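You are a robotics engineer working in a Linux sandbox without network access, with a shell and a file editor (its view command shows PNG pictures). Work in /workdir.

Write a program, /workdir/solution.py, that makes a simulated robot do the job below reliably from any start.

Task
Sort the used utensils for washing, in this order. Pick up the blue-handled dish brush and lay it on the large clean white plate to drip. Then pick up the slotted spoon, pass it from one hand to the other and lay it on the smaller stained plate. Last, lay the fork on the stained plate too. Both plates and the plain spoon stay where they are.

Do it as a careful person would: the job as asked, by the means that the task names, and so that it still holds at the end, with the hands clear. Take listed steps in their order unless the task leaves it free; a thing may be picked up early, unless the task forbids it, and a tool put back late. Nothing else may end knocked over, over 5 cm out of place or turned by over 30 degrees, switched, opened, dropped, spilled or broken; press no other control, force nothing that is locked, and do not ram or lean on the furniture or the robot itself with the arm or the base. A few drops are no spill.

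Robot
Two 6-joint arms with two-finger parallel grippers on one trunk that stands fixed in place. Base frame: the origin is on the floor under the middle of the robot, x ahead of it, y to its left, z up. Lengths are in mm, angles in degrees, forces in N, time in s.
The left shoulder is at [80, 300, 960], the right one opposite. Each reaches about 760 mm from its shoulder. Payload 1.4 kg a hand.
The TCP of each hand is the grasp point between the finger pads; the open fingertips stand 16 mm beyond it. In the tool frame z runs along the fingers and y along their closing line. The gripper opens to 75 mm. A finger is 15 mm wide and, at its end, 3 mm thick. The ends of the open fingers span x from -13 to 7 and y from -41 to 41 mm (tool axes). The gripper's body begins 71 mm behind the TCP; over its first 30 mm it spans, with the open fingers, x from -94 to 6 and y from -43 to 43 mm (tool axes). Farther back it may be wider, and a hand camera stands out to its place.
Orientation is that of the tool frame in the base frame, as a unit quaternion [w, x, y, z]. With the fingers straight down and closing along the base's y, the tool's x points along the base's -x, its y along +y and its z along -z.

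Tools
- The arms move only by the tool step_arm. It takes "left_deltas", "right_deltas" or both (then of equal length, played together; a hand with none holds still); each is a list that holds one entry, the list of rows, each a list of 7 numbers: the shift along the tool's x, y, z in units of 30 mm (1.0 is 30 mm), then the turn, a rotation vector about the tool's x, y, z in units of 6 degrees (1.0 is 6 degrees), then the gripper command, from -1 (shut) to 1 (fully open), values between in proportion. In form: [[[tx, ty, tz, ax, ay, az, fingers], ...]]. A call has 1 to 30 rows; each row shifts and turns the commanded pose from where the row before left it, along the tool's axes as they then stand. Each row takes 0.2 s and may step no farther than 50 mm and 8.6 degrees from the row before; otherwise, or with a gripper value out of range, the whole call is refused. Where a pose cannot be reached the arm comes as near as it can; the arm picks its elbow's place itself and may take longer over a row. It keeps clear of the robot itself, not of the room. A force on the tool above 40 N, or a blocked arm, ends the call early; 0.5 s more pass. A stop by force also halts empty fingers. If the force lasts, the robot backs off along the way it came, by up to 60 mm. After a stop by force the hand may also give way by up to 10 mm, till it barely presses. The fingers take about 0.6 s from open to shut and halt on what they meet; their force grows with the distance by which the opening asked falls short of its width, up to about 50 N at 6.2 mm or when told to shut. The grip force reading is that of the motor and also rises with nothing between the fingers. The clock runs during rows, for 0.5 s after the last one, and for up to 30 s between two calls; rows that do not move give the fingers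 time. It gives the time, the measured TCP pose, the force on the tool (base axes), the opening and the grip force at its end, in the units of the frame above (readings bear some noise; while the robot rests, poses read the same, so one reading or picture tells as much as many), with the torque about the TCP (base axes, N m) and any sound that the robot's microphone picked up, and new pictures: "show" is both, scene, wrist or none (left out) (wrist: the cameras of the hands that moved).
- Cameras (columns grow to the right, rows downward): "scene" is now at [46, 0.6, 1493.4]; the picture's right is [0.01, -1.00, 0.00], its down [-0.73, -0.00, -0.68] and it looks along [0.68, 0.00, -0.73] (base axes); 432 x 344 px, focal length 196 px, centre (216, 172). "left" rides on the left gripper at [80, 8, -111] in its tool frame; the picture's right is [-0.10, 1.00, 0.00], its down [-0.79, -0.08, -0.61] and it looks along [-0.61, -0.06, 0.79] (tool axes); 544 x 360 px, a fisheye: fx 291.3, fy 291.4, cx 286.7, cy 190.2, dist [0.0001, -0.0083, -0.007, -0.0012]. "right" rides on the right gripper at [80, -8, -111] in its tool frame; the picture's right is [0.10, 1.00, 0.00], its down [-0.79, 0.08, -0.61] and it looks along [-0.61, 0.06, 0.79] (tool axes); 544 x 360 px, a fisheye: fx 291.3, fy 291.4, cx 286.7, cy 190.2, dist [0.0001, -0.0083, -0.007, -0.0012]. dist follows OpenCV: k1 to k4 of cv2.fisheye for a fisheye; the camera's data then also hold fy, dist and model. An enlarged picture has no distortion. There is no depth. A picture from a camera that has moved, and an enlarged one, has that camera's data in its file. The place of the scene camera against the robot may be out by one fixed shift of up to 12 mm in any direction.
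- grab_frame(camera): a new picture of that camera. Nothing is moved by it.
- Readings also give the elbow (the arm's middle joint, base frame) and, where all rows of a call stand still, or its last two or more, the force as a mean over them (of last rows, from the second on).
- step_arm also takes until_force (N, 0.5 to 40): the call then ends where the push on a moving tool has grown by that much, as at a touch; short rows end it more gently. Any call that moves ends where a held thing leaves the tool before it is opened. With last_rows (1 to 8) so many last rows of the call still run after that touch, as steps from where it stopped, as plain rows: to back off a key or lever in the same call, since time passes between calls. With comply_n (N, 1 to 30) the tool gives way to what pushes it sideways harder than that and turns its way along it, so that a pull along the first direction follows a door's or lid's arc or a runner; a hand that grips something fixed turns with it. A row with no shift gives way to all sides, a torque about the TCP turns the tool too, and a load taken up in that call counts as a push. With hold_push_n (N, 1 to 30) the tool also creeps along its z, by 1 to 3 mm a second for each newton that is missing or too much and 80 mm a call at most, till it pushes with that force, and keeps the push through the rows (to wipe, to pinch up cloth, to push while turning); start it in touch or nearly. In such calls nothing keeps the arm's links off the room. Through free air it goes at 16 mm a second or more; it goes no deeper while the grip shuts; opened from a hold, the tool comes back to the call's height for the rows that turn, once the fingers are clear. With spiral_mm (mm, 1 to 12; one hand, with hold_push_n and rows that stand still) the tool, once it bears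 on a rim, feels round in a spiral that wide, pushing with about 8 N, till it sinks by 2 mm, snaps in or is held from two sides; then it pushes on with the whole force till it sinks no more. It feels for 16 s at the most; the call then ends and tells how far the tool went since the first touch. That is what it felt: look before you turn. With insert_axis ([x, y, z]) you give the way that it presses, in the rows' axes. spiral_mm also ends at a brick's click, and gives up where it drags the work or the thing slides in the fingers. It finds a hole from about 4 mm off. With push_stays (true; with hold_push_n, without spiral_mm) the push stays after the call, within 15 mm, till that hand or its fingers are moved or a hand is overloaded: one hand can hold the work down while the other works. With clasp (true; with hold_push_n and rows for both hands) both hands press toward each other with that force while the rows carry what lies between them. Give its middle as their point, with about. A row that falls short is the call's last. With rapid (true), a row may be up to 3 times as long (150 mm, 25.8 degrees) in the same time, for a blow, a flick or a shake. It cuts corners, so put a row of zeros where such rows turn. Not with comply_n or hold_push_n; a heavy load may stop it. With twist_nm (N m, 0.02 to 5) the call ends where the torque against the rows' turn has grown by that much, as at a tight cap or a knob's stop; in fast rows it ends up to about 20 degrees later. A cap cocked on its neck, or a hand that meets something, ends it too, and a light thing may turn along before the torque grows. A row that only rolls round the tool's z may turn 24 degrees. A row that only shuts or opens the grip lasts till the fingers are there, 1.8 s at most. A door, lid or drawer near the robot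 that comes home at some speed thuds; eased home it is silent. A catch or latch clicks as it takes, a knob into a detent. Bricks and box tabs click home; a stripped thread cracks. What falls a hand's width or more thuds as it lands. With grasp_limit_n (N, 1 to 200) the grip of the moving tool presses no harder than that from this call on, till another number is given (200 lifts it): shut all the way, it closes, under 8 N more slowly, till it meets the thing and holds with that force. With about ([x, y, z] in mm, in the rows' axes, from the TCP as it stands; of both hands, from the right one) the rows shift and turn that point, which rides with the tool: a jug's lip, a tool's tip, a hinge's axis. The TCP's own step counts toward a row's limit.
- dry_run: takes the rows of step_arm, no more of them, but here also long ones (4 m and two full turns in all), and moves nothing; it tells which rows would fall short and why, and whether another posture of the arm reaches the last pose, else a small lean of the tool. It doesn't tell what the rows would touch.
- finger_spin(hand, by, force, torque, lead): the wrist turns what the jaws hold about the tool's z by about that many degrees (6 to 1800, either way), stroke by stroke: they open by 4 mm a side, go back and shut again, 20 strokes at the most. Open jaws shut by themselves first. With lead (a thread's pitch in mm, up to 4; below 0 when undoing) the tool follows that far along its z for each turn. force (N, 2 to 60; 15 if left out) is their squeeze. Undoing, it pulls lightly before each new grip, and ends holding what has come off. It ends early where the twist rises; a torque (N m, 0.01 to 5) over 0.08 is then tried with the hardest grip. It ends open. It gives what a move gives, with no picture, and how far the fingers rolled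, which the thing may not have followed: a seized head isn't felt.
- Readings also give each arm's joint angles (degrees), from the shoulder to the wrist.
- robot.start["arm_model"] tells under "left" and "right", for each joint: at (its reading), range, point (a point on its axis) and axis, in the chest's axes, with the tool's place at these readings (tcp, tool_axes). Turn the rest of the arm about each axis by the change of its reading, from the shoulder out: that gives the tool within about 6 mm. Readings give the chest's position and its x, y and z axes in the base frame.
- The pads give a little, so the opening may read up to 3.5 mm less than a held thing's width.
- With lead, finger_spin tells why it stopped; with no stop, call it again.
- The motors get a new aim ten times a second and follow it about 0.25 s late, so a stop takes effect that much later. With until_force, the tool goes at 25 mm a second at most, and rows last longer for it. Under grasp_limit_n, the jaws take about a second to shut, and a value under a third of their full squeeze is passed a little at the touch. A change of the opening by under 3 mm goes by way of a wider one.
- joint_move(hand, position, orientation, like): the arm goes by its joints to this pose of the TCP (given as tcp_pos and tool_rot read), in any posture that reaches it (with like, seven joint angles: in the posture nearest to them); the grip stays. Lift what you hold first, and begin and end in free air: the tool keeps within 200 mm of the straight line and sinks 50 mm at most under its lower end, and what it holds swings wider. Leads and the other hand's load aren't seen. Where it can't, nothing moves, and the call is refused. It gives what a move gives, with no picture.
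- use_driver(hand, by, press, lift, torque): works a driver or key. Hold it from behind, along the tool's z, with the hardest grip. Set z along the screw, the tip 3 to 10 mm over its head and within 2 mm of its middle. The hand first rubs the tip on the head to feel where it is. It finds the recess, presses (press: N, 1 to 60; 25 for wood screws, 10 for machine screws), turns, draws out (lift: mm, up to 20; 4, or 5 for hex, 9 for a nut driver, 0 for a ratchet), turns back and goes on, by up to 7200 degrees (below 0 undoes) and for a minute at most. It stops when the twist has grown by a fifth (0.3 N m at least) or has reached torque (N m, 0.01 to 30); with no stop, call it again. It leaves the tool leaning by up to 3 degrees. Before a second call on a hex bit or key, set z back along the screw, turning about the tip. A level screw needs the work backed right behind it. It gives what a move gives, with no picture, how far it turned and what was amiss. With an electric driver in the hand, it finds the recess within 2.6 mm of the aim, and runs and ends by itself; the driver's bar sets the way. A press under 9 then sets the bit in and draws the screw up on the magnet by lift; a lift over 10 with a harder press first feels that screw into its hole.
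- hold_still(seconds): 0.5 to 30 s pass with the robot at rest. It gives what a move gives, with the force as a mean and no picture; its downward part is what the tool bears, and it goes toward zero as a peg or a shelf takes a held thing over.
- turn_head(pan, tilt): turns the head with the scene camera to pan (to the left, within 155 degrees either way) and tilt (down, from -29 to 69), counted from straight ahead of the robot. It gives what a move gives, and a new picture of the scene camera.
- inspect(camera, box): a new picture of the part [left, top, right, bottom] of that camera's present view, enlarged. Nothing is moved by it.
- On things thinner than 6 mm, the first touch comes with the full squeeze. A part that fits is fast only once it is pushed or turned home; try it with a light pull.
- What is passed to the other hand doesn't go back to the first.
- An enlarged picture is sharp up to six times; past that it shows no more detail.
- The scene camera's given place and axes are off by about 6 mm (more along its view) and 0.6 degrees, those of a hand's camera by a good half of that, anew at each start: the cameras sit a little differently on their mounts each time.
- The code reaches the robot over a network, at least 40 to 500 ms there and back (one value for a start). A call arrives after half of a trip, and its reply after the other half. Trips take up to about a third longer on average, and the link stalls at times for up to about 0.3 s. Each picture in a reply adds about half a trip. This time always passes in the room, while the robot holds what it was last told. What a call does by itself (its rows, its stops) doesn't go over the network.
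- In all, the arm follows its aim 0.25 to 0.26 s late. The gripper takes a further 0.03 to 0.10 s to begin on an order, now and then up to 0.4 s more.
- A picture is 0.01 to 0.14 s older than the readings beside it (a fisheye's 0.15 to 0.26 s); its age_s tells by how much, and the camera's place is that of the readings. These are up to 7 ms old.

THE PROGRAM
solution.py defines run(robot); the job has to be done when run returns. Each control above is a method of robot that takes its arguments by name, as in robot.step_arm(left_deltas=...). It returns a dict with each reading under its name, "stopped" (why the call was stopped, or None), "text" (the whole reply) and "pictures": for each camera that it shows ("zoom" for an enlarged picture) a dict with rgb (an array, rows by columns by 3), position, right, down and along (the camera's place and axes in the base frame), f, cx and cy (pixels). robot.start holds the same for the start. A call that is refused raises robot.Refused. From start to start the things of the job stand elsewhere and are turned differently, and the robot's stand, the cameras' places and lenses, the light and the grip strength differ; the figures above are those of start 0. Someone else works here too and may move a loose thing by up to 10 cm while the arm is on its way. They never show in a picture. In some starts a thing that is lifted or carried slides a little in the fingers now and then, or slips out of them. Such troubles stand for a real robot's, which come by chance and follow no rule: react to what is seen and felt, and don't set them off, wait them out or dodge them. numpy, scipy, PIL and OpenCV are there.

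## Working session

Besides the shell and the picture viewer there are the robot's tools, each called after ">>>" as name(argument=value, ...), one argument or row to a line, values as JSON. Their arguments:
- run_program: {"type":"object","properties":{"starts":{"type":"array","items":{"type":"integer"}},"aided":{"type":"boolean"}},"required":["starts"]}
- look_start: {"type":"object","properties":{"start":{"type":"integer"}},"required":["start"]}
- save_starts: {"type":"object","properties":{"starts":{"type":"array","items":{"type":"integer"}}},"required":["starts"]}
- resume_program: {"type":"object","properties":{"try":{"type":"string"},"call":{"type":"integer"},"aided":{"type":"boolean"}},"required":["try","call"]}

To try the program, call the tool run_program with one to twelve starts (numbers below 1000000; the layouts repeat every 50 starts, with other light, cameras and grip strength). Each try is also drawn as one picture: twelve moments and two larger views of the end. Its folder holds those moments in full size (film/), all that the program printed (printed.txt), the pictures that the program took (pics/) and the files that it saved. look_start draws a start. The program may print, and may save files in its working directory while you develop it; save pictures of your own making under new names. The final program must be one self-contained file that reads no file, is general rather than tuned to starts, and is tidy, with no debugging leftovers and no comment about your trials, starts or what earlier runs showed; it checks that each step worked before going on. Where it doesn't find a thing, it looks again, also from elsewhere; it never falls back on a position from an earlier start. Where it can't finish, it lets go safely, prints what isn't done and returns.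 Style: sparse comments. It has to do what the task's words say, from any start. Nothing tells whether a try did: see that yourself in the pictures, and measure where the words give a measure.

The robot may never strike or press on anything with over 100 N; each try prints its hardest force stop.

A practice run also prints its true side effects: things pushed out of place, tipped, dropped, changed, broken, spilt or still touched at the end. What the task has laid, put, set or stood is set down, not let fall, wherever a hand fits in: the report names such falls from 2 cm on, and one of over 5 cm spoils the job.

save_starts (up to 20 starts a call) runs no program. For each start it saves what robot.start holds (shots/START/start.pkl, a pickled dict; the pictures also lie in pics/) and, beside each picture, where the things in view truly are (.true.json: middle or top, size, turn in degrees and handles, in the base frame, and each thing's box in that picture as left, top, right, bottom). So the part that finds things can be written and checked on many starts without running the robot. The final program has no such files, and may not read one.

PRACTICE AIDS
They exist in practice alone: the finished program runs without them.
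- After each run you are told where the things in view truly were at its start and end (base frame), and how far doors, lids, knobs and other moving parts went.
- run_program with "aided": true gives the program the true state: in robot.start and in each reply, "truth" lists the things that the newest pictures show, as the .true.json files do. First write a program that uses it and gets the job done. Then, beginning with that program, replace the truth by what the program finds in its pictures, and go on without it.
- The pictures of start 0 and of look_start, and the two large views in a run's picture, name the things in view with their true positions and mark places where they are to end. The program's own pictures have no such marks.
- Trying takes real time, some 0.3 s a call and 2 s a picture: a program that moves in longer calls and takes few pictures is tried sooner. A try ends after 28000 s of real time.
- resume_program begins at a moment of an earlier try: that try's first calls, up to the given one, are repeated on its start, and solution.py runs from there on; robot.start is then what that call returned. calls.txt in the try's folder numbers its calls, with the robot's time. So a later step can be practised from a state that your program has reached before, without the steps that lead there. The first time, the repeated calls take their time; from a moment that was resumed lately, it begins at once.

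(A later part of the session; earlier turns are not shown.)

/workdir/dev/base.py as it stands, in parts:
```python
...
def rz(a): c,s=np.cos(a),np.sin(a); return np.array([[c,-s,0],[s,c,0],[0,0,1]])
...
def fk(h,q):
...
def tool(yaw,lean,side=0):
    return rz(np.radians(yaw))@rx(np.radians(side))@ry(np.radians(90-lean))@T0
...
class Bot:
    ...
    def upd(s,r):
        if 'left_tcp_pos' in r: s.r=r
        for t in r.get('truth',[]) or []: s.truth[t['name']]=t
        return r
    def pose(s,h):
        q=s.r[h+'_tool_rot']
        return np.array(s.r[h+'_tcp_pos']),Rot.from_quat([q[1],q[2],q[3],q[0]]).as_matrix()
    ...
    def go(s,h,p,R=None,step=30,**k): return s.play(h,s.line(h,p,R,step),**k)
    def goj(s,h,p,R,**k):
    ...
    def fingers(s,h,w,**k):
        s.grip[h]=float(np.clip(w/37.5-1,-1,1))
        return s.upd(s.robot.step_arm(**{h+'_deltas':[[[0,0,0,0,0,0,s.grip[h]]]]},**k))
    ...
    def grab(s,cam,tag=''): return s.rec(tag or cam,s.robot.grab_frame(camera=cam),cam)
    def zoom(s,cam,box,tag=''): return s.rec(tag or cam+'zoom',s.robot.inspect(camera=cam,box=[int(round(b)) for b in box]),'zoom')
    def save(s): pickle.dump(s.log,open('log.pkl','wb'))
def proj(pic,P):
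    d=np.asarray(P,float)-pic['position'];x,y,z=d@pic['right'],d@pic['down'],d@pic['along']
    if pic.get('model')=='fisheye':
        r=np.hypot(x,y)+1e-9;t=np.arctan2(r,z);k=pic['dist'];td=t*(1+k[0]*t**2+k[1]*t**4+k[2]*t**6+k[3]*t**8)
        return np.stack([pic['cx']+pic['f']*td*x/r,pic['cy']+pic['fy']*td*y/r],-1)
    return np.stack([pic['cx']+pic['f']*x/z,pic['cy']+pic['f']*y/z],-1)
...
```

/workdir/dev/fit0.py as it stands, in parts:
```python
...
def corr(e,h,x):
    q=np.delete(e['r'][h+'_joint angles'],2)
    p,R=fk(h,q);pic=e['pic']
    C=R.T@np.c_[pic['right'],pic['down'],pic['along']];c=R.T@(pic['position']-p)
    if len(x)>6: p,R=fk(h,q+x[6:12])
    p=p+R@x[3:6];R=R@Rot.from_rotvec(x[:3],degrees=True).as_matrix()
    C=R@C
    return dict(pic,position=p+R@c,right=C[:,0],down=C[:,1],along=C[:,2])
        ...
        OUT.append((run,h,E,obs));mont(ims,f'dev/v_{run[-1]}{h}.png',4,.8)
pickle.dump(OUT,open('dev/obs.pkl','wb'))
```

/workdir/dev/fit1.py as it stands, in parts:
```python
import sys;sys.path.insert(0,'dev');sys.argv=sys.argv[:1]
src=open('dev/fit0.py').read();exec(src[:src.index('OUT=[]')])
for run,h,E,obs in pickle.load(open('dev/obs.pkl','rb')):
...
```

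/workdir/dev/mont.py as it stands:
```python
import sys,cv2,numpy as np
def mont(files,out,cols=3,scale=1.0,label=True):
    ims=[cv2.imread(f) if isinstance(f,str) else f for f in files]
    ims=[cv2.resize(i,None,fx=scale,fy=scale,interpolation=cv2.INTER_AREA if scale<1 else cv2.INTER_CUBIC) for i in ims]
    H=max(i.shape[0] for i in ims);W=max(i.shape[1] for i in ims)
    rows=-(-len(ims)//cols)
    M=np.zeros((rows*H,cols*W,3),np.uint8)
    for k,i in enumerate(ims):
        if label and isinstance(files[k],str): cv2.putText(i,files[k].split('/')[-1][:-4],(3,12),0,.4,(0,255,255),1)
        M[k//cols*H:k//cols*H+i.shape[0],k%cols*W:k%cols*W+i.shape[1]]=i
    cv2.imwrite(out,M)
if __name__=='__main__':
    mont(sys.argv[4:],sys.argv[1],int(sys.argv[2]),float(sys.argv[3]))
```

View /workdir/dev/v_1right.png

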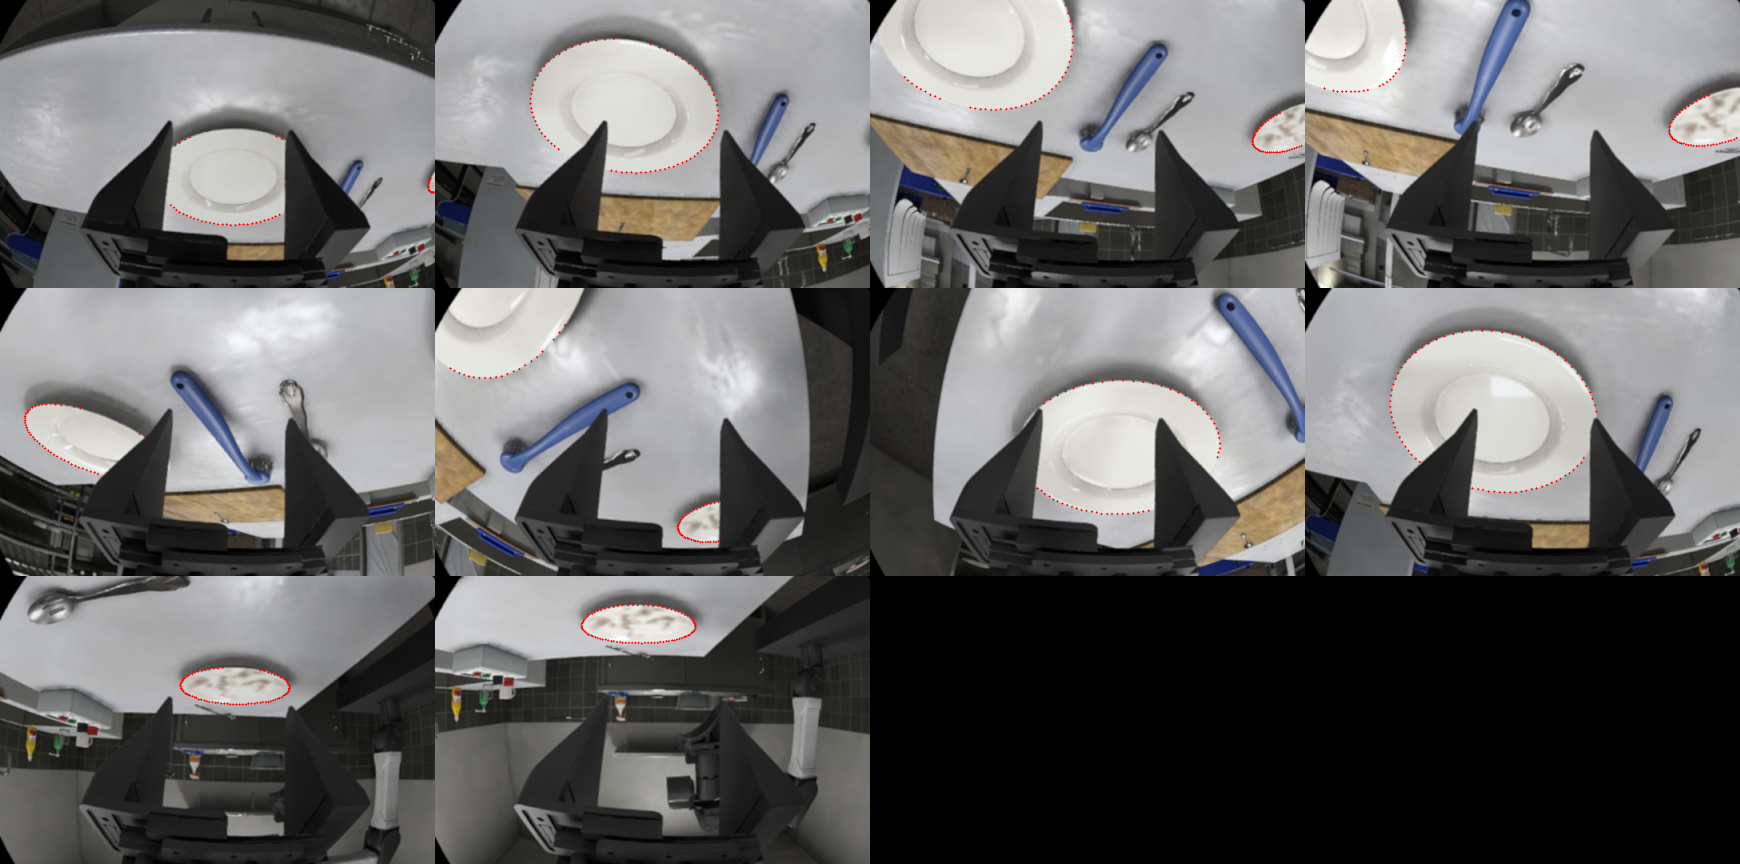

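```bash
cd /workdir; cat > dev/mount.py <<'E'
import sys;sys.path.insert(0,'dev')
from base import *
from mont import mont
np.set_printoptions(precision=2,suppress=True,linewidth=160)
ims=[]
for s in range(12):
    st=pickle.load(open(f'shots/{s}/start.pkl','rb'))
    for h in('left','right'):
        q=st[h+'_tool_rot'];p=np.array(st[h+'_tcp_pos']);R=Rot.from_quat([q[1],q[2],q[3],q[0]]).as_matrix();pic=st['pictures'][h]
        print(s,h,R.T@(pic['position']-p),R.T@pic['along'],R.T@pic['right'],proj(pic,p+np.array([[0,37.5,16],[0,-37.5,16]])@R.T).ravel())
        if h=='left':
            im=(255*(pic['rgb'][...,::-1]/255)**.6).astype(np.uint8)
            for y in(37.5,-37.5):
                for x in(-13,7,0):
                    u=proj(pic,p+R@[x,y,16]);cv2.circle(im,tuple(np.round(u).astype(int).tolist()),1,(0,0,255),-1)
            ims.append(im[110:])
mont(ims,'dev/v.png',3,1)
E
python3 dev/mount.py
```

```text
0 left [  79.88    6.32 -110.77] [-0.61 -0.06  0.79] [-0.1  1.  -0. ] [361.52 156.52 219.14 168.23]
0 right [  80.19   -7.93 -110.87] [-0.61  0.06  0.79] [ 0.1  1.  -0. ] [356.94 168.92 214.93 157.27]
1 left [  77.51    6.88 -107.65] [-0.61 -0.06  0.79] [-0.1  1.   0. ] [362.07 156.96 216.08 168.69]
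1 right [  80.16   -7.72 -111.22] [-0.61  0.06  0.79] [0.1 1.  0. ] [356.19 169.51 214.44 157.64]
2 left [  81.16    9.59 -110.52] [-0.61 -0.06  0.79] [-0.1  1.   0. ] [355.97 159.38 214.38 171.29]
2 right [  80.82   -7.98 -110.98] [-0.61  0.06  0.79] [0.1 1.  0. ] [356.77 169.88 215.17 158.11]
3 left [  80.06    9.38 -110.64] [-0.61 -0.06  0.79] [-0.1   0.99 -0.  ] [356.2  157.53 214.14 169.74]
3 right [  80.84   -7.91 -110.83] [-0.61  0.06  0.79] [0.1 1.  0. ] [356.93 170.06 215.21 158.55]
4 left [  81.28    6.92 -110.62] [-0.61 -0.06  0.79] [-0.1  1.  -0. ] [359.92 160.07 218.23 171.95]
4 right [  80.27   -7.93 -111.11] [-0.61  0.06  0.79] [ 0.1  1.  -0. ] [356.66 169.55 214.89 158.01]
5 left [  79.07    9.23 -110.74] [-0.61 -0.06  0.79] [-0.1  1.  -0. ] [355.59 156.51 213.07 168.21]
5 right [  80.6    -7.7  -111.11] [-0.61  0.06  0.79] [ 0.1  1.  -0. ] [355.65 169.89 214.02 158.09]
6 left [  81.54    7.83 -110.98] [-0.61 -0.06  0.79] [-0.1  1.   0. ] [358.77 159.24 217.5  170.77]
6 right [  80.49   -8.26 -110.9 ] [-0.61  0.06  0.79] [0.1 1.  0. ] [357.17 169.4  215.38 157.4 ]
7 left [  79.41    6.87 -110.74] [-0.61 -0.06  0.79] [-0.1  1.  -0. ] [360.45 156.37 217.85 168.03]
7 right [  80.16   -7.7  -110.82] [-0.61  0.06  0.79] [ 0.1  1.  -0. ] [356.44 169.42 214.35 157.84]
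8 left [  79.78    6.25 -111.03] [-0.61 -0.06  0.79] [-0.1  1.   0. ] [361.78 156.7  219.58 168.41]
8 right [  80.38   -7.88 -110.98] [-0.61  0.06  0.79] [0.1 1.  0. ] [356.94 169.13 215.11 157.45]
9 left [  78.96    8.46 -110.87] [-0.61 -0.06  0.79] [-0.1  1.  -0. ] [356.92 156.26 214.35 168.18]
9 right [  80.37   -7.73 -111.23] [-0.61  0.06  0.79] [ 0.1  1.  -0. ] [356.11 169.65 214.45 157.99]
10 left [  78.53    7.36 -110.93] [-0.61 -0.06  0.79] [-0.1  1.   0. ] [360.44 154.92 217.62 166.85]
10 right [  80.3    -7.49 -110.91] [-0.61  0.06  0.79] [0.1 1.  0. ] [356.6  169.38 214.65 157.65]
11 left [  79.05    8.33 -110.58] [-0.61 -0.06  0.79] [-0.1  1.  -0. ] [357.66 155.85 214.91 167.9 ]
11 right [  80.46   -7.52 -111.22] [-0.61  0.06  0.79] [0.1 1.  0. ] [356.29 169.66 214.66 157.95]
```

View /workdir/dev/v.png

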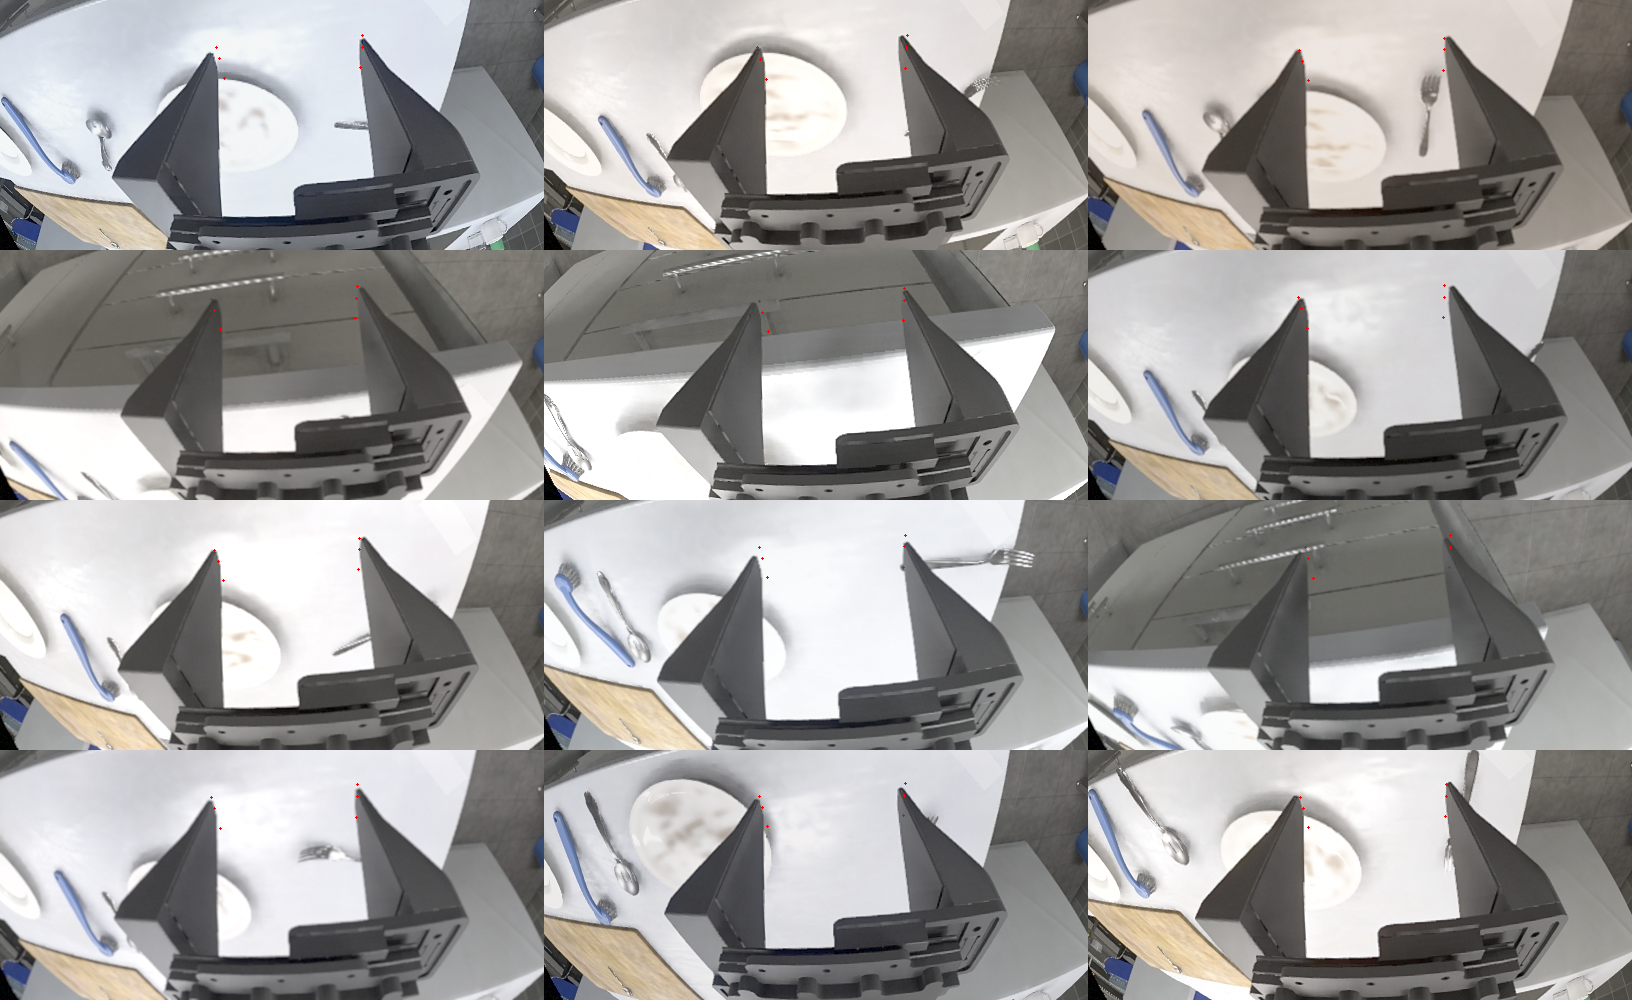

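```bash
cd /workdir; cat > dev/fit2.py <<'E'
import sys;sys.path.insert(0,'dev');sys.argv=sys.argv[:1]
src=open('dev/fit0.py').read();exec(src[:src.index('OUT=[]')])
def jac(h,q):
    p,R=fk(h,q);J=[]
    for i in range(6):
        d=np.zeros(6);d[i]=.01;p2,R2=fk(h,q+d);c=lambda p,R:p+R@[-44,0,-110]
        J.append((c(p2,R2)-c(p,R))[2]/.01)
    return np.array(J)
for run,h,E,obs in pickle.load(open('dev/obs.pkl','rb')):
    Q=np.array([np.delete(e['r'][h+'_joint angles'],2) for e in E]);G=np.array([jac(h,q) for q in Q]);G-=G.mean(0)
    D=np.sign(np.diff(np.r_[Q[:1],Q],axis=0));Qm=(Q-Q.mean(0))/30
    base=np.r_[.5,.5,.5,3,3,3,[2]*6]
    for name,ex in (('joint',[]),('lens',[.03,5,5]),('grav',[.3]*6),('back',[.3]*6),('lin',[.5]*6)):
        sig=np.r_[base,ex]
        def cam(i,x):
            y=x[:12].copy()
            if name=='grav':y[6:]+=x[12:]*G[i]
            if name=='back':y[6:]+=x[12:]*D[i]
            if name=='lin':y[6:]+=x[12:]*Qm[i]
            c=corr(E[i],h,y)
            if name=='lens':c.update(f=c['f']*(1+x[12]),fy=c['fy']*(1+x[12]),cx=c['cx']+x[13],cy=c['cy']+x[14])
            return c
        def per(x): return [np.concatenate([((proj(cam(i,x),P)-u)*n).sum(1) for P,u,n in o]) for i,o in enumerate(obs)]
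        x=least_squares(lambda x:np.concatenate(per(x)+[2*x/sig]),np.zeros(len(sig))).x
        print(run[-6:],h,name,x,round(np.sqrt(np.mean(np.concatenate(per(x))**2)),2))
        if name=='joint':print('    tcp',[np.round(fk(h,q+x[6:12])[0]-fk(h,q)[0]).tolist() for q in Q[:6]])
E
python3 dev/fit2.py
```

```text
start0 right joint [-0.33 -0.47 -0.2   0.57  2.96  1.72 -0.54  1.14 -0.55  0.99 -0.97 -2.15] 0.97
    tcp [[-1.0, -1.0, -3.0], [-1.0, -2.0, -5.0], [-0.0, -3.0, -6.0], [0.0, -4.0, -8.0], [-2.0, -4.0, -7.0], [-0.0, -3.0, -6.0]]
start0 right lens [ 0.34  0.01 -0.12  2.25  0.37  2.   -0.56  1.1  -0.44  0.9  -0.99 -1.85  0.   -3.96 -2.9 ] 0.94
start0 right grav [-0.32 -0.42 -0.2   0.35  2.97  2.44 -0.54  0.98 -0.47  1.01 -0.95 -2.13 -0.   -0.03 -0.04 -0.03 -0.09  0.  ] 0.96
start0 right back [-0.37 -0.44 -0.19 -0.09  2.7   1.25 -0.53  1.   -0.3   0.9  -0.99 -2.17 -0.18 -0.01  0.03 -0.02 -0.11 -0.07] 0.74
start0 right lin [-0.34 -0.24 -0.18  0.33  2.09  4.08 -0.5   0.5  -0.12  0.92 -0.96 -2.1  -0.17 -0.08 -0.24 -0.34 -0.1  -0.19] 0.89
start0 left joint [ 0.35 -0.86 -0.05  1.92  0.87 -0.45  1.27 -1.73  1.98 -2.21  3.07  0.57] 0.96
    tcp [[1.0, 1.0, 1.0], [1.0, -0.0, 3.0], [0.0, -1.0, 4.0], [1.0, -1.0, 3.0], [2.0, 0.0, 2.0], [0.0, -3.0, 3.0]]
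start0 left lens [ 0.46 -0.37  0.02  1.42 -2.03  2.15  1.28 -1.59  2.01 -2.26  3.14  0.33 -0.01 -2.95 -3.14] 0.9
start0 left grav [-0.4  -0.13  0.01 -0.53 -0.63  1.41  0.64 -3.32  4.34 -3.72  2.02  0.13 -0.   -0.51  0.16  0.2  -0.31  0.  ] 0.53
start0 left back [ 0.31 -0.71 -0.01  0.76  0.32  0.19  1.04 -2.49  3.03 -3.03  2.76  0.1   0.22  0.11 -0.05  0.04 -0.46 -0.71] 0.62
start0 left lin [-0.13 -0.38  0.01 -0.88 -0.77  3.6   0.72 -3.32  3.88 -3.15  2.34  0.14 -0.23  0.48 -0.24 -0.33 -0.34 -0.11] 0.54
start1 right joint [-0.19 -0.04  0.01 -0.06  0.91 -7.12 -0.51  1.43  0.69  0.2   0.44  0.47] 1.79
    tcp [[-3.0, -3.0, -9.0], [-2.0, -4.0, -12.0], [-0.0, -5.0, -14.0], [-0.0, -6.0, -16.0], [0.0, -6.0, -15.0], [-1.0, -5.0, -13.0]]
start1 right lens [-0.3   1.15 -0.01  5.69  0.89 -9.21 -0.55  1.77  0.7   0.14  0.4   0.22  0.01  1.11 -7.98] 1.63
start1 right grav [-0.38 -0.21  0.03  1.8   0.19 -4.37 -0.4   2.19 -1.18  1.51  0.6   0.55  0.    0.2  -0.08 -0.38 -0.11  0.  ] 1.7
start1 right back [-0.22 -0.05 -0.02 -1.64  2.34 -7.33 -0.64  1.32  0.81  0.28  0.42  0.54 -0.27 -0.04  0.02 -0.14 -0.23 -0.54] 1.29
start1 right lin [-0.37  0.32  0.08 -0.85 -1.82  0.43 -0.21  0.63  0.28  1.02  0.65  0.72 -0.53 -0.45 -0.41 -0.77 -0.28 -0.59] 1.14
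start1 left joint [  0.73  -0.02  -0.19   6.35   4.05 -10.55   1.17  -3.38   3.23  -3.14   2.09   1.58] 1.51
    tcp [[-1.0, -2.0, 4.0], [-1.0, -3.0, 7.0], [-3.0, -3.0, 10.0], [-2.0, -3.0, 9.0], [1.0, -3.0, 8.0], [-3.0, -4.0, 12.0]]
start1 left lens [ 0.86 -0.13 -0.12  1.59  0.33 -2.45  1.39 -3.8   3.47 -3.14  2.39  1.74 -0.03 -3.75  0.65] 1.28
start1 left grav [ 0.15  0.13 -0.15  4.26  3.16 -1.54  0.85 -5.06  4.07 -2.8   1.57  1.29 -0.   -0.38 -0.08 -0.14 -1.5   0.  ] 1.14
start1 left back [ 0.61 -0.1  -0.17  8.36  3.67 -7.11  1.01 -2.45  1.18 -1.67  1.85  1.4   0.08 -0.15 -0.04 -0.19 -0.01 -0.26] 1.39
start1 left lin [-0.18 -0.5  -0.12  6.51  2.63 -0.79  0.54 -3.75  1.75 -1.01  1.2   0.97  0.67 -0.25 -0.4  -0.37 -1.6   0.08] 0.94
start2 right joint [-0.71 -0.43  0.24  1.75 -5.28  2.87 -0.47 -0.89  1.11 -2.21 -2.42  1.99] 1.87
    tcp [[6.0, 5.0, -1.0], [5.0, 6.0, 2.0], [3.0, 6.0, 4.0], [2.0, 6.0, 5.0], [4.0, 7.0, 2.0], [2.0, 6.0, 1.0]]
start2 right lens [-1.6  -1.11  0.16  2.07 -3.04 -2.46 -0.44 -0.73  0.93 -2.04 -2.43  1.58  0.01  4.79  4.01] 1.79
start2 right grav [-0.12  0.31  0.21 -0.88 -3.65  2.64 -0.47 -3.28  4.76 -4.54 -2.5   2.16 -0.   -0.58  0.43 -0.54  0.15  0.  ] 1.37
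start2 right back [-0.79 -0.38  0.24  1.88 -5.43  3.1  -0.41 -0.9   0.92 -2.05 -2.34  2.05 -0.07  0.01 -0.11  0.05 -0.05  0.18] 1.78
start2 right lin [-0.13 -0.17  0.15  0.62 -1.62  5.36 -0.87 -2.8   3.58 -3.47 -2.68  1.8   0.46  0.27 -0.75 -0.77 -0.18  0.23] 0.97
start2 left joint [-0.45  0.16 -0.14  2.55 -0.81 -4.91 -1.25  1.9  -2.32  1.32 -1.99  2.58] 0.64
    tcp [[4.0, -1.0, 0.0], [4.0, 1.0, -1.0], [4.0, 1.0, -2.0], [3.0, 1.0, -2.0], [5.0, 2.0, -2.0], [3.0, 4.0, -2.0]]
start2 left lens [ 0.04 -0.13 -0.1   0.7  -2.52 -4.03 -1.25  1.77 -2.3   1.34 -2.05  2.42 -0.   -3.05  2.51] 0.61
start2 left grav [-0.67  0.44 -0.14  1.84 -0.84 -2.67 -1.37  1.2  -1.6   0.96 -2.25  2.5  -0.   -0.19  0.08 -0.1  -0.01  0.  ] 0.6
start2 left back [-0.3   0.3  -0.16 -0.03  0.18 -3.41 -1.07  0.29 -0.17 -0.01 -1.83  2.55 -0.08  0.21 -0.1  -0.04 -0.13 -0.27] 0.4
start2 left lin [-0.38  0.35 -0.15 -0.63 -0.52  0.19 -1.26  0.41 -0.81  0.87 -1.93  2.59 -0.58 -0.03 -0.43 -0.6  -0.13  0.04] 0.47
```

```bash
cd /workdir; cat dev/base.py > solution.py; cat >> solution.py <<'E'
def run(robot):
    b=Bot(robot);T=b.truth
    sc=b.upd(robot.turn_head(pan=0,tilt=50))['pictures']['scene']
    C={n:np.array(t['centre']) for n,t in T.items()};Y={n:t.get('yaw') for n,t in T.items()}
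    def view(h,n,az,lean,back,z):
        p=C[n]-rz(np.radians(az))@[back,0,0];p[2]=z
        if b.goj(h,p,tool(az,lean)) is None: return
        robot.hold_still(seconds=.5)
        pic=b.grab(h);u=rz(np.radians(Y[n]))[:,0]*(T[n]['size'][0]/2+25)
        uv=proj(pic,np.array([C[n]+u,C[n]-u]));lo=uv.min(0)-25;hi=uv.max(0)+25
        b.zoom(h,[max(0,lo[0]),max(0,lo[1]),min(544,hi[0]),min(360,hi[1])],'zoom '+h+' '+n)
    h='right'
    for p,R in [((330,-380,1030),tool(0,10)),((420,-300,1030),tool(0,20)),((480,-200,1030),tool(20,30))]:
        b.goj(h,p,R);b.grab(h)
    view(h,'dish brush',11,10,20,1000)
    view(h,'dish brush',70,30,70,950)
    view(h,'dish brush',-70,30,70,950)
    b.goj(h,(480,-150,1000),tool(0,25))
    view(h,'slotted spoon',-29,25,30,970)
    view(h,'slotted spoon',61,15,10,970)
    view(h,'slotted spoon',61,32,40,945)
    view(h,'slotted spoon',61,30,20,915)
    view(h,'slotted spoon',20,30,20,940)
    b.goj(h,(480,-150,1000),tool(0,25))
    b.goj(h,(330,-420,1030),tool(0,10))
    h='left'
    for p,R in [((380,300,1030),tool(0,10)),((440,300,1000),tool(0,20)),((450,150,1000),tool(-60,20))]:
        b.goj(h,p,R);b.grab(h)
    view(h,'slotted spoon',-90,35,60,960)
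    b.goj(h,(440,300,1000),tool(0,20))
    view(h,'fork',-12,15,20,960)
    view(h,'fork',-12,30,10,950)
    view(h,'fork',-12,30,30,915)
    view(h,'fork',45,25,20,940)
    view(h,'fork',78,20,40,960)
    for w in (75,40,20,0):
        b.fingers(h,w);robot.hold_still(seconds=.5);b.grab(h,'w%d'%w);b.zoom(h,[190,120,385,250],'zoom w%d'%w)
    b.fingers(h,30)
    for lean,p in((0,(420,400)),(30,(520,350))):
        b.goj(h,(*p,930),tool(0,lean));b.go(h,(*p,900))
        for i in range(12):
            r=b.go(h,b.pose(h)[0]-[0,0,3]);print(i,r['left_tcp_pos'],r['left_ft_force'],r['left_ft_torque'],b.q(h))
            if r['left_ft_force'][2]>25:break
        b.go(h,(*p,930))
        for uf in(3,5,8,12):
            r=b.go(h,(*p,865),step=5,until_force=uf);print(uf,r['time'],r['left_tcp_pos'],r['left_ft_force'],r['stopped'])
            b.go(h,(*p,930))
    b.save()
E
```

```text
(no output)
```

>>> run_program(
  starts=[0],
  aided=true,
)

```text
start 0: the program ran to its end; ended at 145 s after 108 calls; force stops 0; side effects: none; picture: runs/006_start0/film.png
truly, at the start (base frame, mm): dish brush middle [533.0, -226.0, 888.0], turned 11.0 degrees; dinner plate middle [525.0, -449.0, 880.0], turned -10.0 degrees; slotted spoon middle [553.0, -51.0, 878.0], turned 151.0 degrees; used plate middle [518.0, 196.0, 878.0], turned -2.0 degrees; fork middle [562.0, 431.0, 878.0], turned 78.0 degrees; top bench drawer unit drawer middle [568.0, 200.0, 744.0], slid to 0.0 (shut 0.0, open 475.0)
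truly, at the end (base frame, mm): dish brush middle [533.0, -226.0, 888.0], turned 11.0 degrees; dinner plate middle [525.0, -449.0, 880.0], turned -10.0 degrees; slotted spoon middle [553.0, -51.0, 878.0], turned 151.0 degrees; used plate middle [518.0, 196.0, 878.0], turned -2.0 degrees; fork middle [562.0, 431.0, 878.0], turned 78.0 degrees; top bench drawer unit drawer middle [568.0, 200.0, 744.0], slid to 0.0 (shut 0.0, open 475.0); second bench drawer unit drawer middle [568.0, 200.0, 609.0], slid to 0.0 (shut 0.0, open 475.0); green wash button middle [909.0, 329.0, 936.0], slid to -0.0 (shut 0.0, open 4.0); belt switch middle [909.0, 385.0, 941.0], turned to 0.0 degrees (shut 0.0, open 50.0); red stop button middle [909.0, 287.0, 936.0], slid to -0.0 (shut 0.0, open 4.0); main switch middle [909.0, 446.0, 941.0], turned to 0.0 degrees (shut 0.0, open 90.0)
truly, parts that move: top bench drawer unit drawer slides from 0 (shut) to 475 (open) mm: 0 at the start, 0 to 0 on the way, 0 at the end; second bench drawer unit drawer slides from 0 (shut) to 475 (open) mm: 0 at the start, 0 to 0 on the way, 0 at the end; main switch turns from 0 (shut) to 90 (open) degrees: 0 at the start, 0 to 0 on the way, 0 at the end; belt switch turns from 0 (shut) to 50 (open) degrees: 0 at the start, 0 to 0 on the way, 0 at the end; green wash button slides from 0 (shut) to 4 (open) mm: -0 at the start, -0 to -0 on the way, -0 at the end; red stop button slides from 0 (shut) to 4 (open) mm: -0 at the start, -0 to -0 on the way, -0 at the end; third bench drawer unit drawer slides from 0 (shut) to 475 (open) mm: 0 at the start, 0 to 0 on the way, 0 at the end
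ng as the tool got
STOP stopped in row 3 (left hand): the force on the tool changed by as much as was asked; the commanded pose now lies on the row's line, as far along as the tool got
8 105.5 [419.0, 400.4, 923.8] [2.3, 0.6, 0.0] stopped in row 3 (left hand): the force on the tool changed by as much as was asked; the commanded pose now lies on the row's line, as far along as the tool got
12 110.2 [422.8, 400.9, 884.3] [4.8, 1.8, 8.3] None
left err [1.3 2.6 4. ] [ 0.5 -0.4  0. ] q [-7.  24.9 87.1 37.8 86.9 -6.3] F [5.6, 0.5, 0.9]
0 [521.0, 348.7, 908.1] [-0.3, 0.9, 2.7] [0.02, 0.12, -0.01] [-6.6 24.9 93.4 30.2 86.9 -5.9]
1 [521.6, 348.9, 905.9] [1.6, 0.3, 1.7] [0.04, 0.14, -0.03] [-6.6 25.2 93.6 29.7 86.9 -5.9]
2 [520.9, 348.5, 901.9] [-0.1, 0.3, 2.6] [0.01, 0.07, -0.06] [-6.6 25.3 94.2 29.  86.9 -5.9]
3 [521.0, 348.6, 899.4] [0.8, 0.4, 1.9] [0.02, 0.1, -0.01] [-6.6 25.4 94.7 28.3 86.9 -5.9]
4 [520.7, 348.5, 895.6] [-0.6, 0.4, 2.4] [-0.01, 0.05, -0.02] [-6.6 25.7 95.2 27.7 86.9 -5.9]
5 [521.3, 348.6, 892.9] [-0.5, 0.1, 1.9] [0.0, 0.08, -0.05] [-6.5 26.  95.4 27.2 86.9 -5.9]
6 [521.7, 348.4, 890.3] [0.7, 0.6, 3.0] [0.03, 0.08, -0.06] [-6.5 26.1 95.8 26.5 86.9 -5.9]
7 [520.5, 348.5, 887.8] [0.6, 0.1, 2.0] [0.02, 0.06, -0.02] [-6.5 26.2 96.4 26.1 86.9 -5.9]
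8 [520.5, 348.5, 884.0] [0.0, 0.0, 1.7] [-0.01, 0.04, -0.02] [-6.6 26.5 96.8 25.4 86.9 -5.9]
9 [520.5, 348.9, 881.3] [-0.1, 0.6, 1.9] [0.03, 0.05, -0.02] [-6.6 26.7 97.2 24.7 86.9 -5.9]
10 [520.8, 348.7, 879.4] [-0.6, 0.9, 3.2] [-0.03, 0.08, -0.03] [-6.6 26.8 97.4 24.3 86.9 -5.9]
11 [520.8, 348.9, 879.4] [1.1, 0.1, 6.1] [-0.09, 0.06, -0.04] [-6.6 26.8 97.6 24.1 86.9 -5.9]
STOP stopped in row 3 (left hand): the force on the tool changed by as much as was asked; the commanded pose now lies on the row's line, as far along as the tool got
3 131.9 [520.1, 349.5, 912.4] [3.1, 0.2, 0.9] stopped in row 3 (left hand): the force on the tool changed by as much as was asked; the commanded pose now lies on the row's line, as far along as the tool got
STOP stopped in row 3 (left hand): the force on the tool changed by as much as was asked; the commanded pose now lies on the row's line, as far along as the tool got
5 134.6 [519.4, 348.7, 916.6] [0.3, 1.0, -0.2] stopped in row 3 (left hand): the force on the tool changed by as much as was asked; the commanded pose now lies on the row's line, as far along as the tool got
8 139.2 [522.8, 351.0, 879.4] [0.9, 1.1, 3.9] None
12 143.6 [521.5, 350.4, 879.8] [0.8, 0.4, 2.4] None
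```

```bash
cd /workdir; cat runs/006_start0/printed.txt | cut -c1-260
```

```text
right err [-5.  -0.8 -1.6] [-0.2  0.2  0.2] q [-15.9   2.6  89.9  78.1  87.6 -15.9] F [-2.9, -0.2, -1.4]
right err [1.7 0.3 2.5] [ 0.7 -0.1  0. ] q [-0.3 11.8 79.3 68.8 89.3 -0.1] F [-6.7, 0.1, -4.3]
right err [ 3.1 -1.3  2.7] [-0.5  0.  -0.7] q [12.6 19.2 72.2 58.9 87.1 -6.1] F [-7.7, -2.7, -4.9]
unreachable [ 513.4 -229.8 1000. ] None
right err [ 1.6  1.5 -0.4] [-0.5 -0.4  0.2] q [ -4.1  35.1  65.7  69.9  61.6 -72.3] F [-7.6, 2.2, -2.4]
unreachable [ 509.1 -160.2  950. ] [ 22.8  52.7  34.9  94.  120.   93.2]
right err [-0.9 -1.2 -8.8] [0.5 1.5 0.3] q [20.5 27.5 68.2 61.9 97.5 18.9] F [-0.6, -1.7, -2.1]
unreachable [526.8 -36.5 970. ] None
unreachable [548.2 -59.7 970. ] None
right err [ 0.7 -2.5 10.5] [-0.3 -1.1 -0.7] q [ 20.7  40.8  57.   55.6  70.8 -35.5] F [-6.6, -2.2, -2.4]
right err [1.1 2.8 1.5] [ 0.5 -0.2  0.6] q [ 22.7  48.8  51.5  55.2  71.3 -34.9] F [-3.2, -2.0, 0.3]
right err [  1.   -1.  -10.9] [-0.3  1.   0.2] q [27.5 44.1 57.1 50.  93.6  6.4] F [12.2, 6.2, 1.1]
right err [-1.   4.2  0.4] [ 0.5 -0.5  0.6] q [21.5 26.2 68.5 61.  98.5 19.2] F [7.8, 3.4, 3.4]
right err [-4.  -1.3  4. ] [-0.6 -0.2 -0.9] q [-23.2   5.7  85.3  79.4  86.6 -22.2] F [1.5, -1.2, -0.1]
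left err [-3.6 -0.4  0. ] [-0.2  0.6 -0.2] q [ 0.  11.9 79.  79.7 89.7 -0.3] F [-5.7, -0.7, -4.2]
left err [3.6 0.1 6.2] [-0.  -0.8  0.1] q [ 0.  15.1 81.5 62.6 90.   0.2] F [-2.6, 0.4, 0.4]
left err [ 0.8  3.6 -5.2] [0.3 0.  0.5] q [ 19.3  26.4  68.   70.2  77.6 -38.6] F [-8.4, 2.5, -4.9]
unreachable [553.   9. 960.] None
left err [-0.8 -4.4 -2.3] [-0.3  0.7 -1.1] q [ 0.6 15.5 82.7 62.5 89.6 -0.4] F [5.9, -0.5, 2.9]
unreachable [542.4 435.2 960. ] None
left err [-1.5  0.7  6.1] [ 0.2 -0.2  1. ] q [-17.7  38.2  60.9  53.9  76.2 -25.4] F [3.1, 0.0, 0.8]
left err [ 2.6  1.  -7.1] [0.  0.4 0.1] q [-18.8  35.8  75.6  42.6  75.3 -27.3] F [10.6, 4.8, 1.1]
left err [-1.   2.   7.3] [-0.1 -1.3 -0.6] q [-12.   40.6  57.7  59.  102.7  30.1] F [-12.4, -1.1, -3.4]
unreachable [553.7 391.9 960. ] None
left err [ 1.4  0.4 -5.7] [0.5 0.8 0.3] q [-13.7  34.2  72.8  73.7  90.6 -13.4] F [7.8, 0.6, 0.5]
0 [417.7, 399.6, 900.2] [3.4, 0.1, 0.6] [0.02, 0.05, 0.0] [-13.7  34.1  78.5  68.2  90.7 -13.4]
1 [417.7, 399.4, 897.7] [2.9, 0.1, 0.6] [0.04, 0.05, 0.07] [-13.7  34.1  79.1  67.4  90.7 -13.4]
2 [416.7, 399.3, 893.8] [3.7, 1.0, 1.3] [0.02, 0.04, 0.03] [-13.7  34.   80.1  66.6  90.7 -13.4]
3 [416.8, 399.2, 891.8] [2.6, 0.9, 1.2] [0.03, 0.08, 0.0] [-13.7  34.   80.6  66.   90.6 -13.4]
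4 [416.5, 398.7, 889.6] [-1.9, -0.6, -0.2] [0.03, 0.04, 0.02] [-13.7  34.1  81.   65.5  90.4 -13.4]
5 [417.9, 399.2, 888.8] [1.1, -0.3, 1.1] [0.01, 0.03, 0.05] [-13.7  34.1  81.1  65.1  90.4 -13.4]
6 [418.7, 399.1, 888.1] [0.3, 0.3, 1.0] [0.02, 0.05, 0.03] [-13.7  34.1  81.2  64.8  90.4 -13.4]
7 [418.7, 399.2, 884.9] [0.4, -0.1, 2.5] [-0.03, 0.08, 0.08] [-13.7  34.2  81.7  64.1  90.4 -13.4]
8 [418.6, 399.5, 884.8] [3.5, 1.1, 4.8] [-0.04, 0.0, 0.03] [-13.7  34.2  81.8  64.1  90.4 -13.4]
9 [418.6, 399.6, 884.7] [3.2, 1.2, 5.7] [-0.04, -0.03, 0.02] [-13.8  34.1  81.9  64.   90.4 -13.5]
10 [418.6, 399.6, 884.5] [5.8, 0.7, 8.0] [-0.06, 0.04, 0.04] [-13.8  34.1  81.9  63.9  90.4 -13.5]
11 [418.6, 399.4, 884.4] [6.9, 1.7, 9.9] [-0.09, 0.01, 0.0] [-13.7  34.1  82.   63.8  90.4 -13.5]
STOP stopped in row 3 (left hand): the force on the tool changed by as much as was asked; the commanded pose now lies on the row's line, as far along as the tool got
3 99.9 [419.3, 399.0, 907.9] [-3.6, -0.9, -1.2] stopped in row 3 (left hand): the force on the tool changed by as much as was asked; the commanded pose now lies on the row's line, as far along as the tool got
STOP stopped in row 4 (left hand): the force on the tool changed by as much as was asked; the commanded pose now lies on the row's line, as far along as the tool got
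5 102.8 [419.6, 400.5, 922.4] [-0.4, -0.1, -1.0] stopped in row 4 (left hand): the force on the tool changed by as much as was asked; the commanded pose now lies on the row's line, as far along as the tool got
STOP stopped in row 3 (left hand): the force on the tool changed by as much as was asked; the commanded pose now lies on the row's line, as far along as the tool got
8 105.5 [419.0, 400.4, 923.8] [2.3, 0.6, 0.0] stopped in row 3 (left hand): the force on the tool changed by as much as was asked; the commanded pose now lies on the row's line, as far along as the tool got
12 110.2 [422.8, 400.9, 884.3] [4.8, 1.8, 8.3] None
left err [1.3 2.6 4. ] [ 0.5 -0.4  0. ] q [-7.  24.9 87.1 37.8 86.9 -6.3] F [5.6, 0.5, 0.9]
0 [521.0, 348.7, 908.1] [-0.3, 0.9, 2.7] [0.02, 0.12, -0.01] [-6.6 24.9 93.4 30.2 86.9 -5.9]
1 [521.6, 348.9, 905.9] [1.6, 0.3, 1.7] [0.04, 0.14, -0.03] [-6.6 25.2 93.6 29.7 86.9 -5.9]
2 [520.9, 348.5, 901.9] [-0.1, 0.3, 2.6] [0.01, 0.07, -0.06] [-6.6 25.3 94.2 29.  86.9 -5.9]
3 [521.0, 348.6, 899.4] [0.8, 0.4, 1.9] [0.02, 0.1, -0.01] [-6.6 25.4 94.7 28.3 86.9 -5.9]
4 [520.7, 348.5, 895.6] [-0.6, 0.4, 2.4] [-0.01, 0.05, -0.02] [-6.6 25.7 95.2 27.7 86.9 -5.9]
5 [521.3, 348.6, 892.9] [-0.5, 0.1, 1.9] [0.0, 0.08, -0.05] [-6.5 26.  95.4 27.2 86.9 -5.9]
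6 [521.7, 348.4, 890.3] [0.7, 0.6, 3.0] [0.03, 0.08, -0.06] [-6.5 26.1 95.8 26.5 86.9 -5.9]
7 [520.5, 348.5, 887.8] [0.6, 0.1, 2.0] [0.02, 0.06, -0.02] [-6.5 26.2 96.4 26.1 86.9 -5.9]
8 [520.5, 348.5, 884.0] [0.0, 0.0, 1.7] [-0.01, 0.04, -0.02] [-6.6 26.5 96.8 25.4 86.9 -5.9]
9 [520.5, 348.9, 881.3] [-0.1, 0.6, 1.9] [0.03, 0.05, -0.02] [-6.6 26.7 97.2 24.7 86.9 -5.9]
10 [520.8, 348.7, 879.4] [-0.6, 0.9, 3.2] [-0.03, 0.08, -0.03] [-6.6 26.8 97.4 24.3 86.9 -5.9]
11 [520.8, 348.9, 879.4] [1.1, 0.1, 6.1] [-0.09, 0.06, -0.04] [-6.6 26.8 97.6 24.1 86.9 -5.9]
STOP stopped in row 3 (left hand): the force on the tool changed by as much as was asked; the commanded pose now lies on the row's line, as far along as the tool got
3 131.9 [520.1, 349.5, 912.4] [3.1, 0.2, 0.9] stopped in row 3 (left hand): the force on the tool changed by as much as was asked; the commanded pose now lies on the row's line, as far along as the tool got
STOP stopped in row 3 (left hand): the force on the tool changed by as much as was asked; the commanded pose now lies on the row's line, as far along as the tool got
5 134.6 [519.4, 348.7, 916.6] [0.3, 1.0, -0.2] stopped in row 3 (left hand): the force on the tool changed by as much as was asked; the commanded pose now lies on the row's line, as far along as the tool got
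8 139.2 [522.8, 351.0, 879.4] [0.9, 1.1, 3.9] None
12 143.6 [521.5, 350.4, 879.8] [0.8, 0.4, 2.4] None
```

```bash
cd /workdir; python3 - <<'E'
import sys;sys.path.insert(0,'dev')
from base import *
from mont import mont
L=pickle.load(open('runs/006_start0/log.pkl','rb'))
print([(i,e['tag'],e['pic']['rgb'].shape[:2]) for i,e in enumerate(L)])
mont([e['pic']['rgb'][...,::-1].copy() for e in L if 'zoom' in e['tag']],'dev/v.png',3,1)
E
```

```text
[(0, 'right', (360, 544)), (1, 'right', (360, 544)), (2, 'right', (360, 544)), (3, 'right', (360, 544)), (4, 'zoom right dish brush', (544, 544)), (5, 'right', (360, 544)), (6, 'zoom right slotted spoon', (544, 544)), (7, 'right', (360, 544)), (8, 'zoom right slotted spoon', (544, 544)), (9, 'right', (360, 544)), (10, 'zoom right slotted spoon', (544, 544)), (11, 'left', (360, 544)), (12, 'left', (360, 544)), (13, 'left', (360, 544)), (14, 'left', (360, 544)), (15, 'zoom left fork', (544, 544)), (16, 'left', (360, 544)), (17, 'zoom left fork', (544, 544)), (18, 'left', (360, 544)), (19, 'zoom left fork', (544, 544)), (20, 'w75', (360, 544)), (21, 'zoom w75', (544, 544)), (22, 'w40', (360, 544)), (23, 'zoom w40', (544, 544)), (24, 'w20', (360, 544)), (25, 'zoom w20', (544, 544)), (26, 'w0', (360, 544)), (27, 'zoom w0', (544, 544))]
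```

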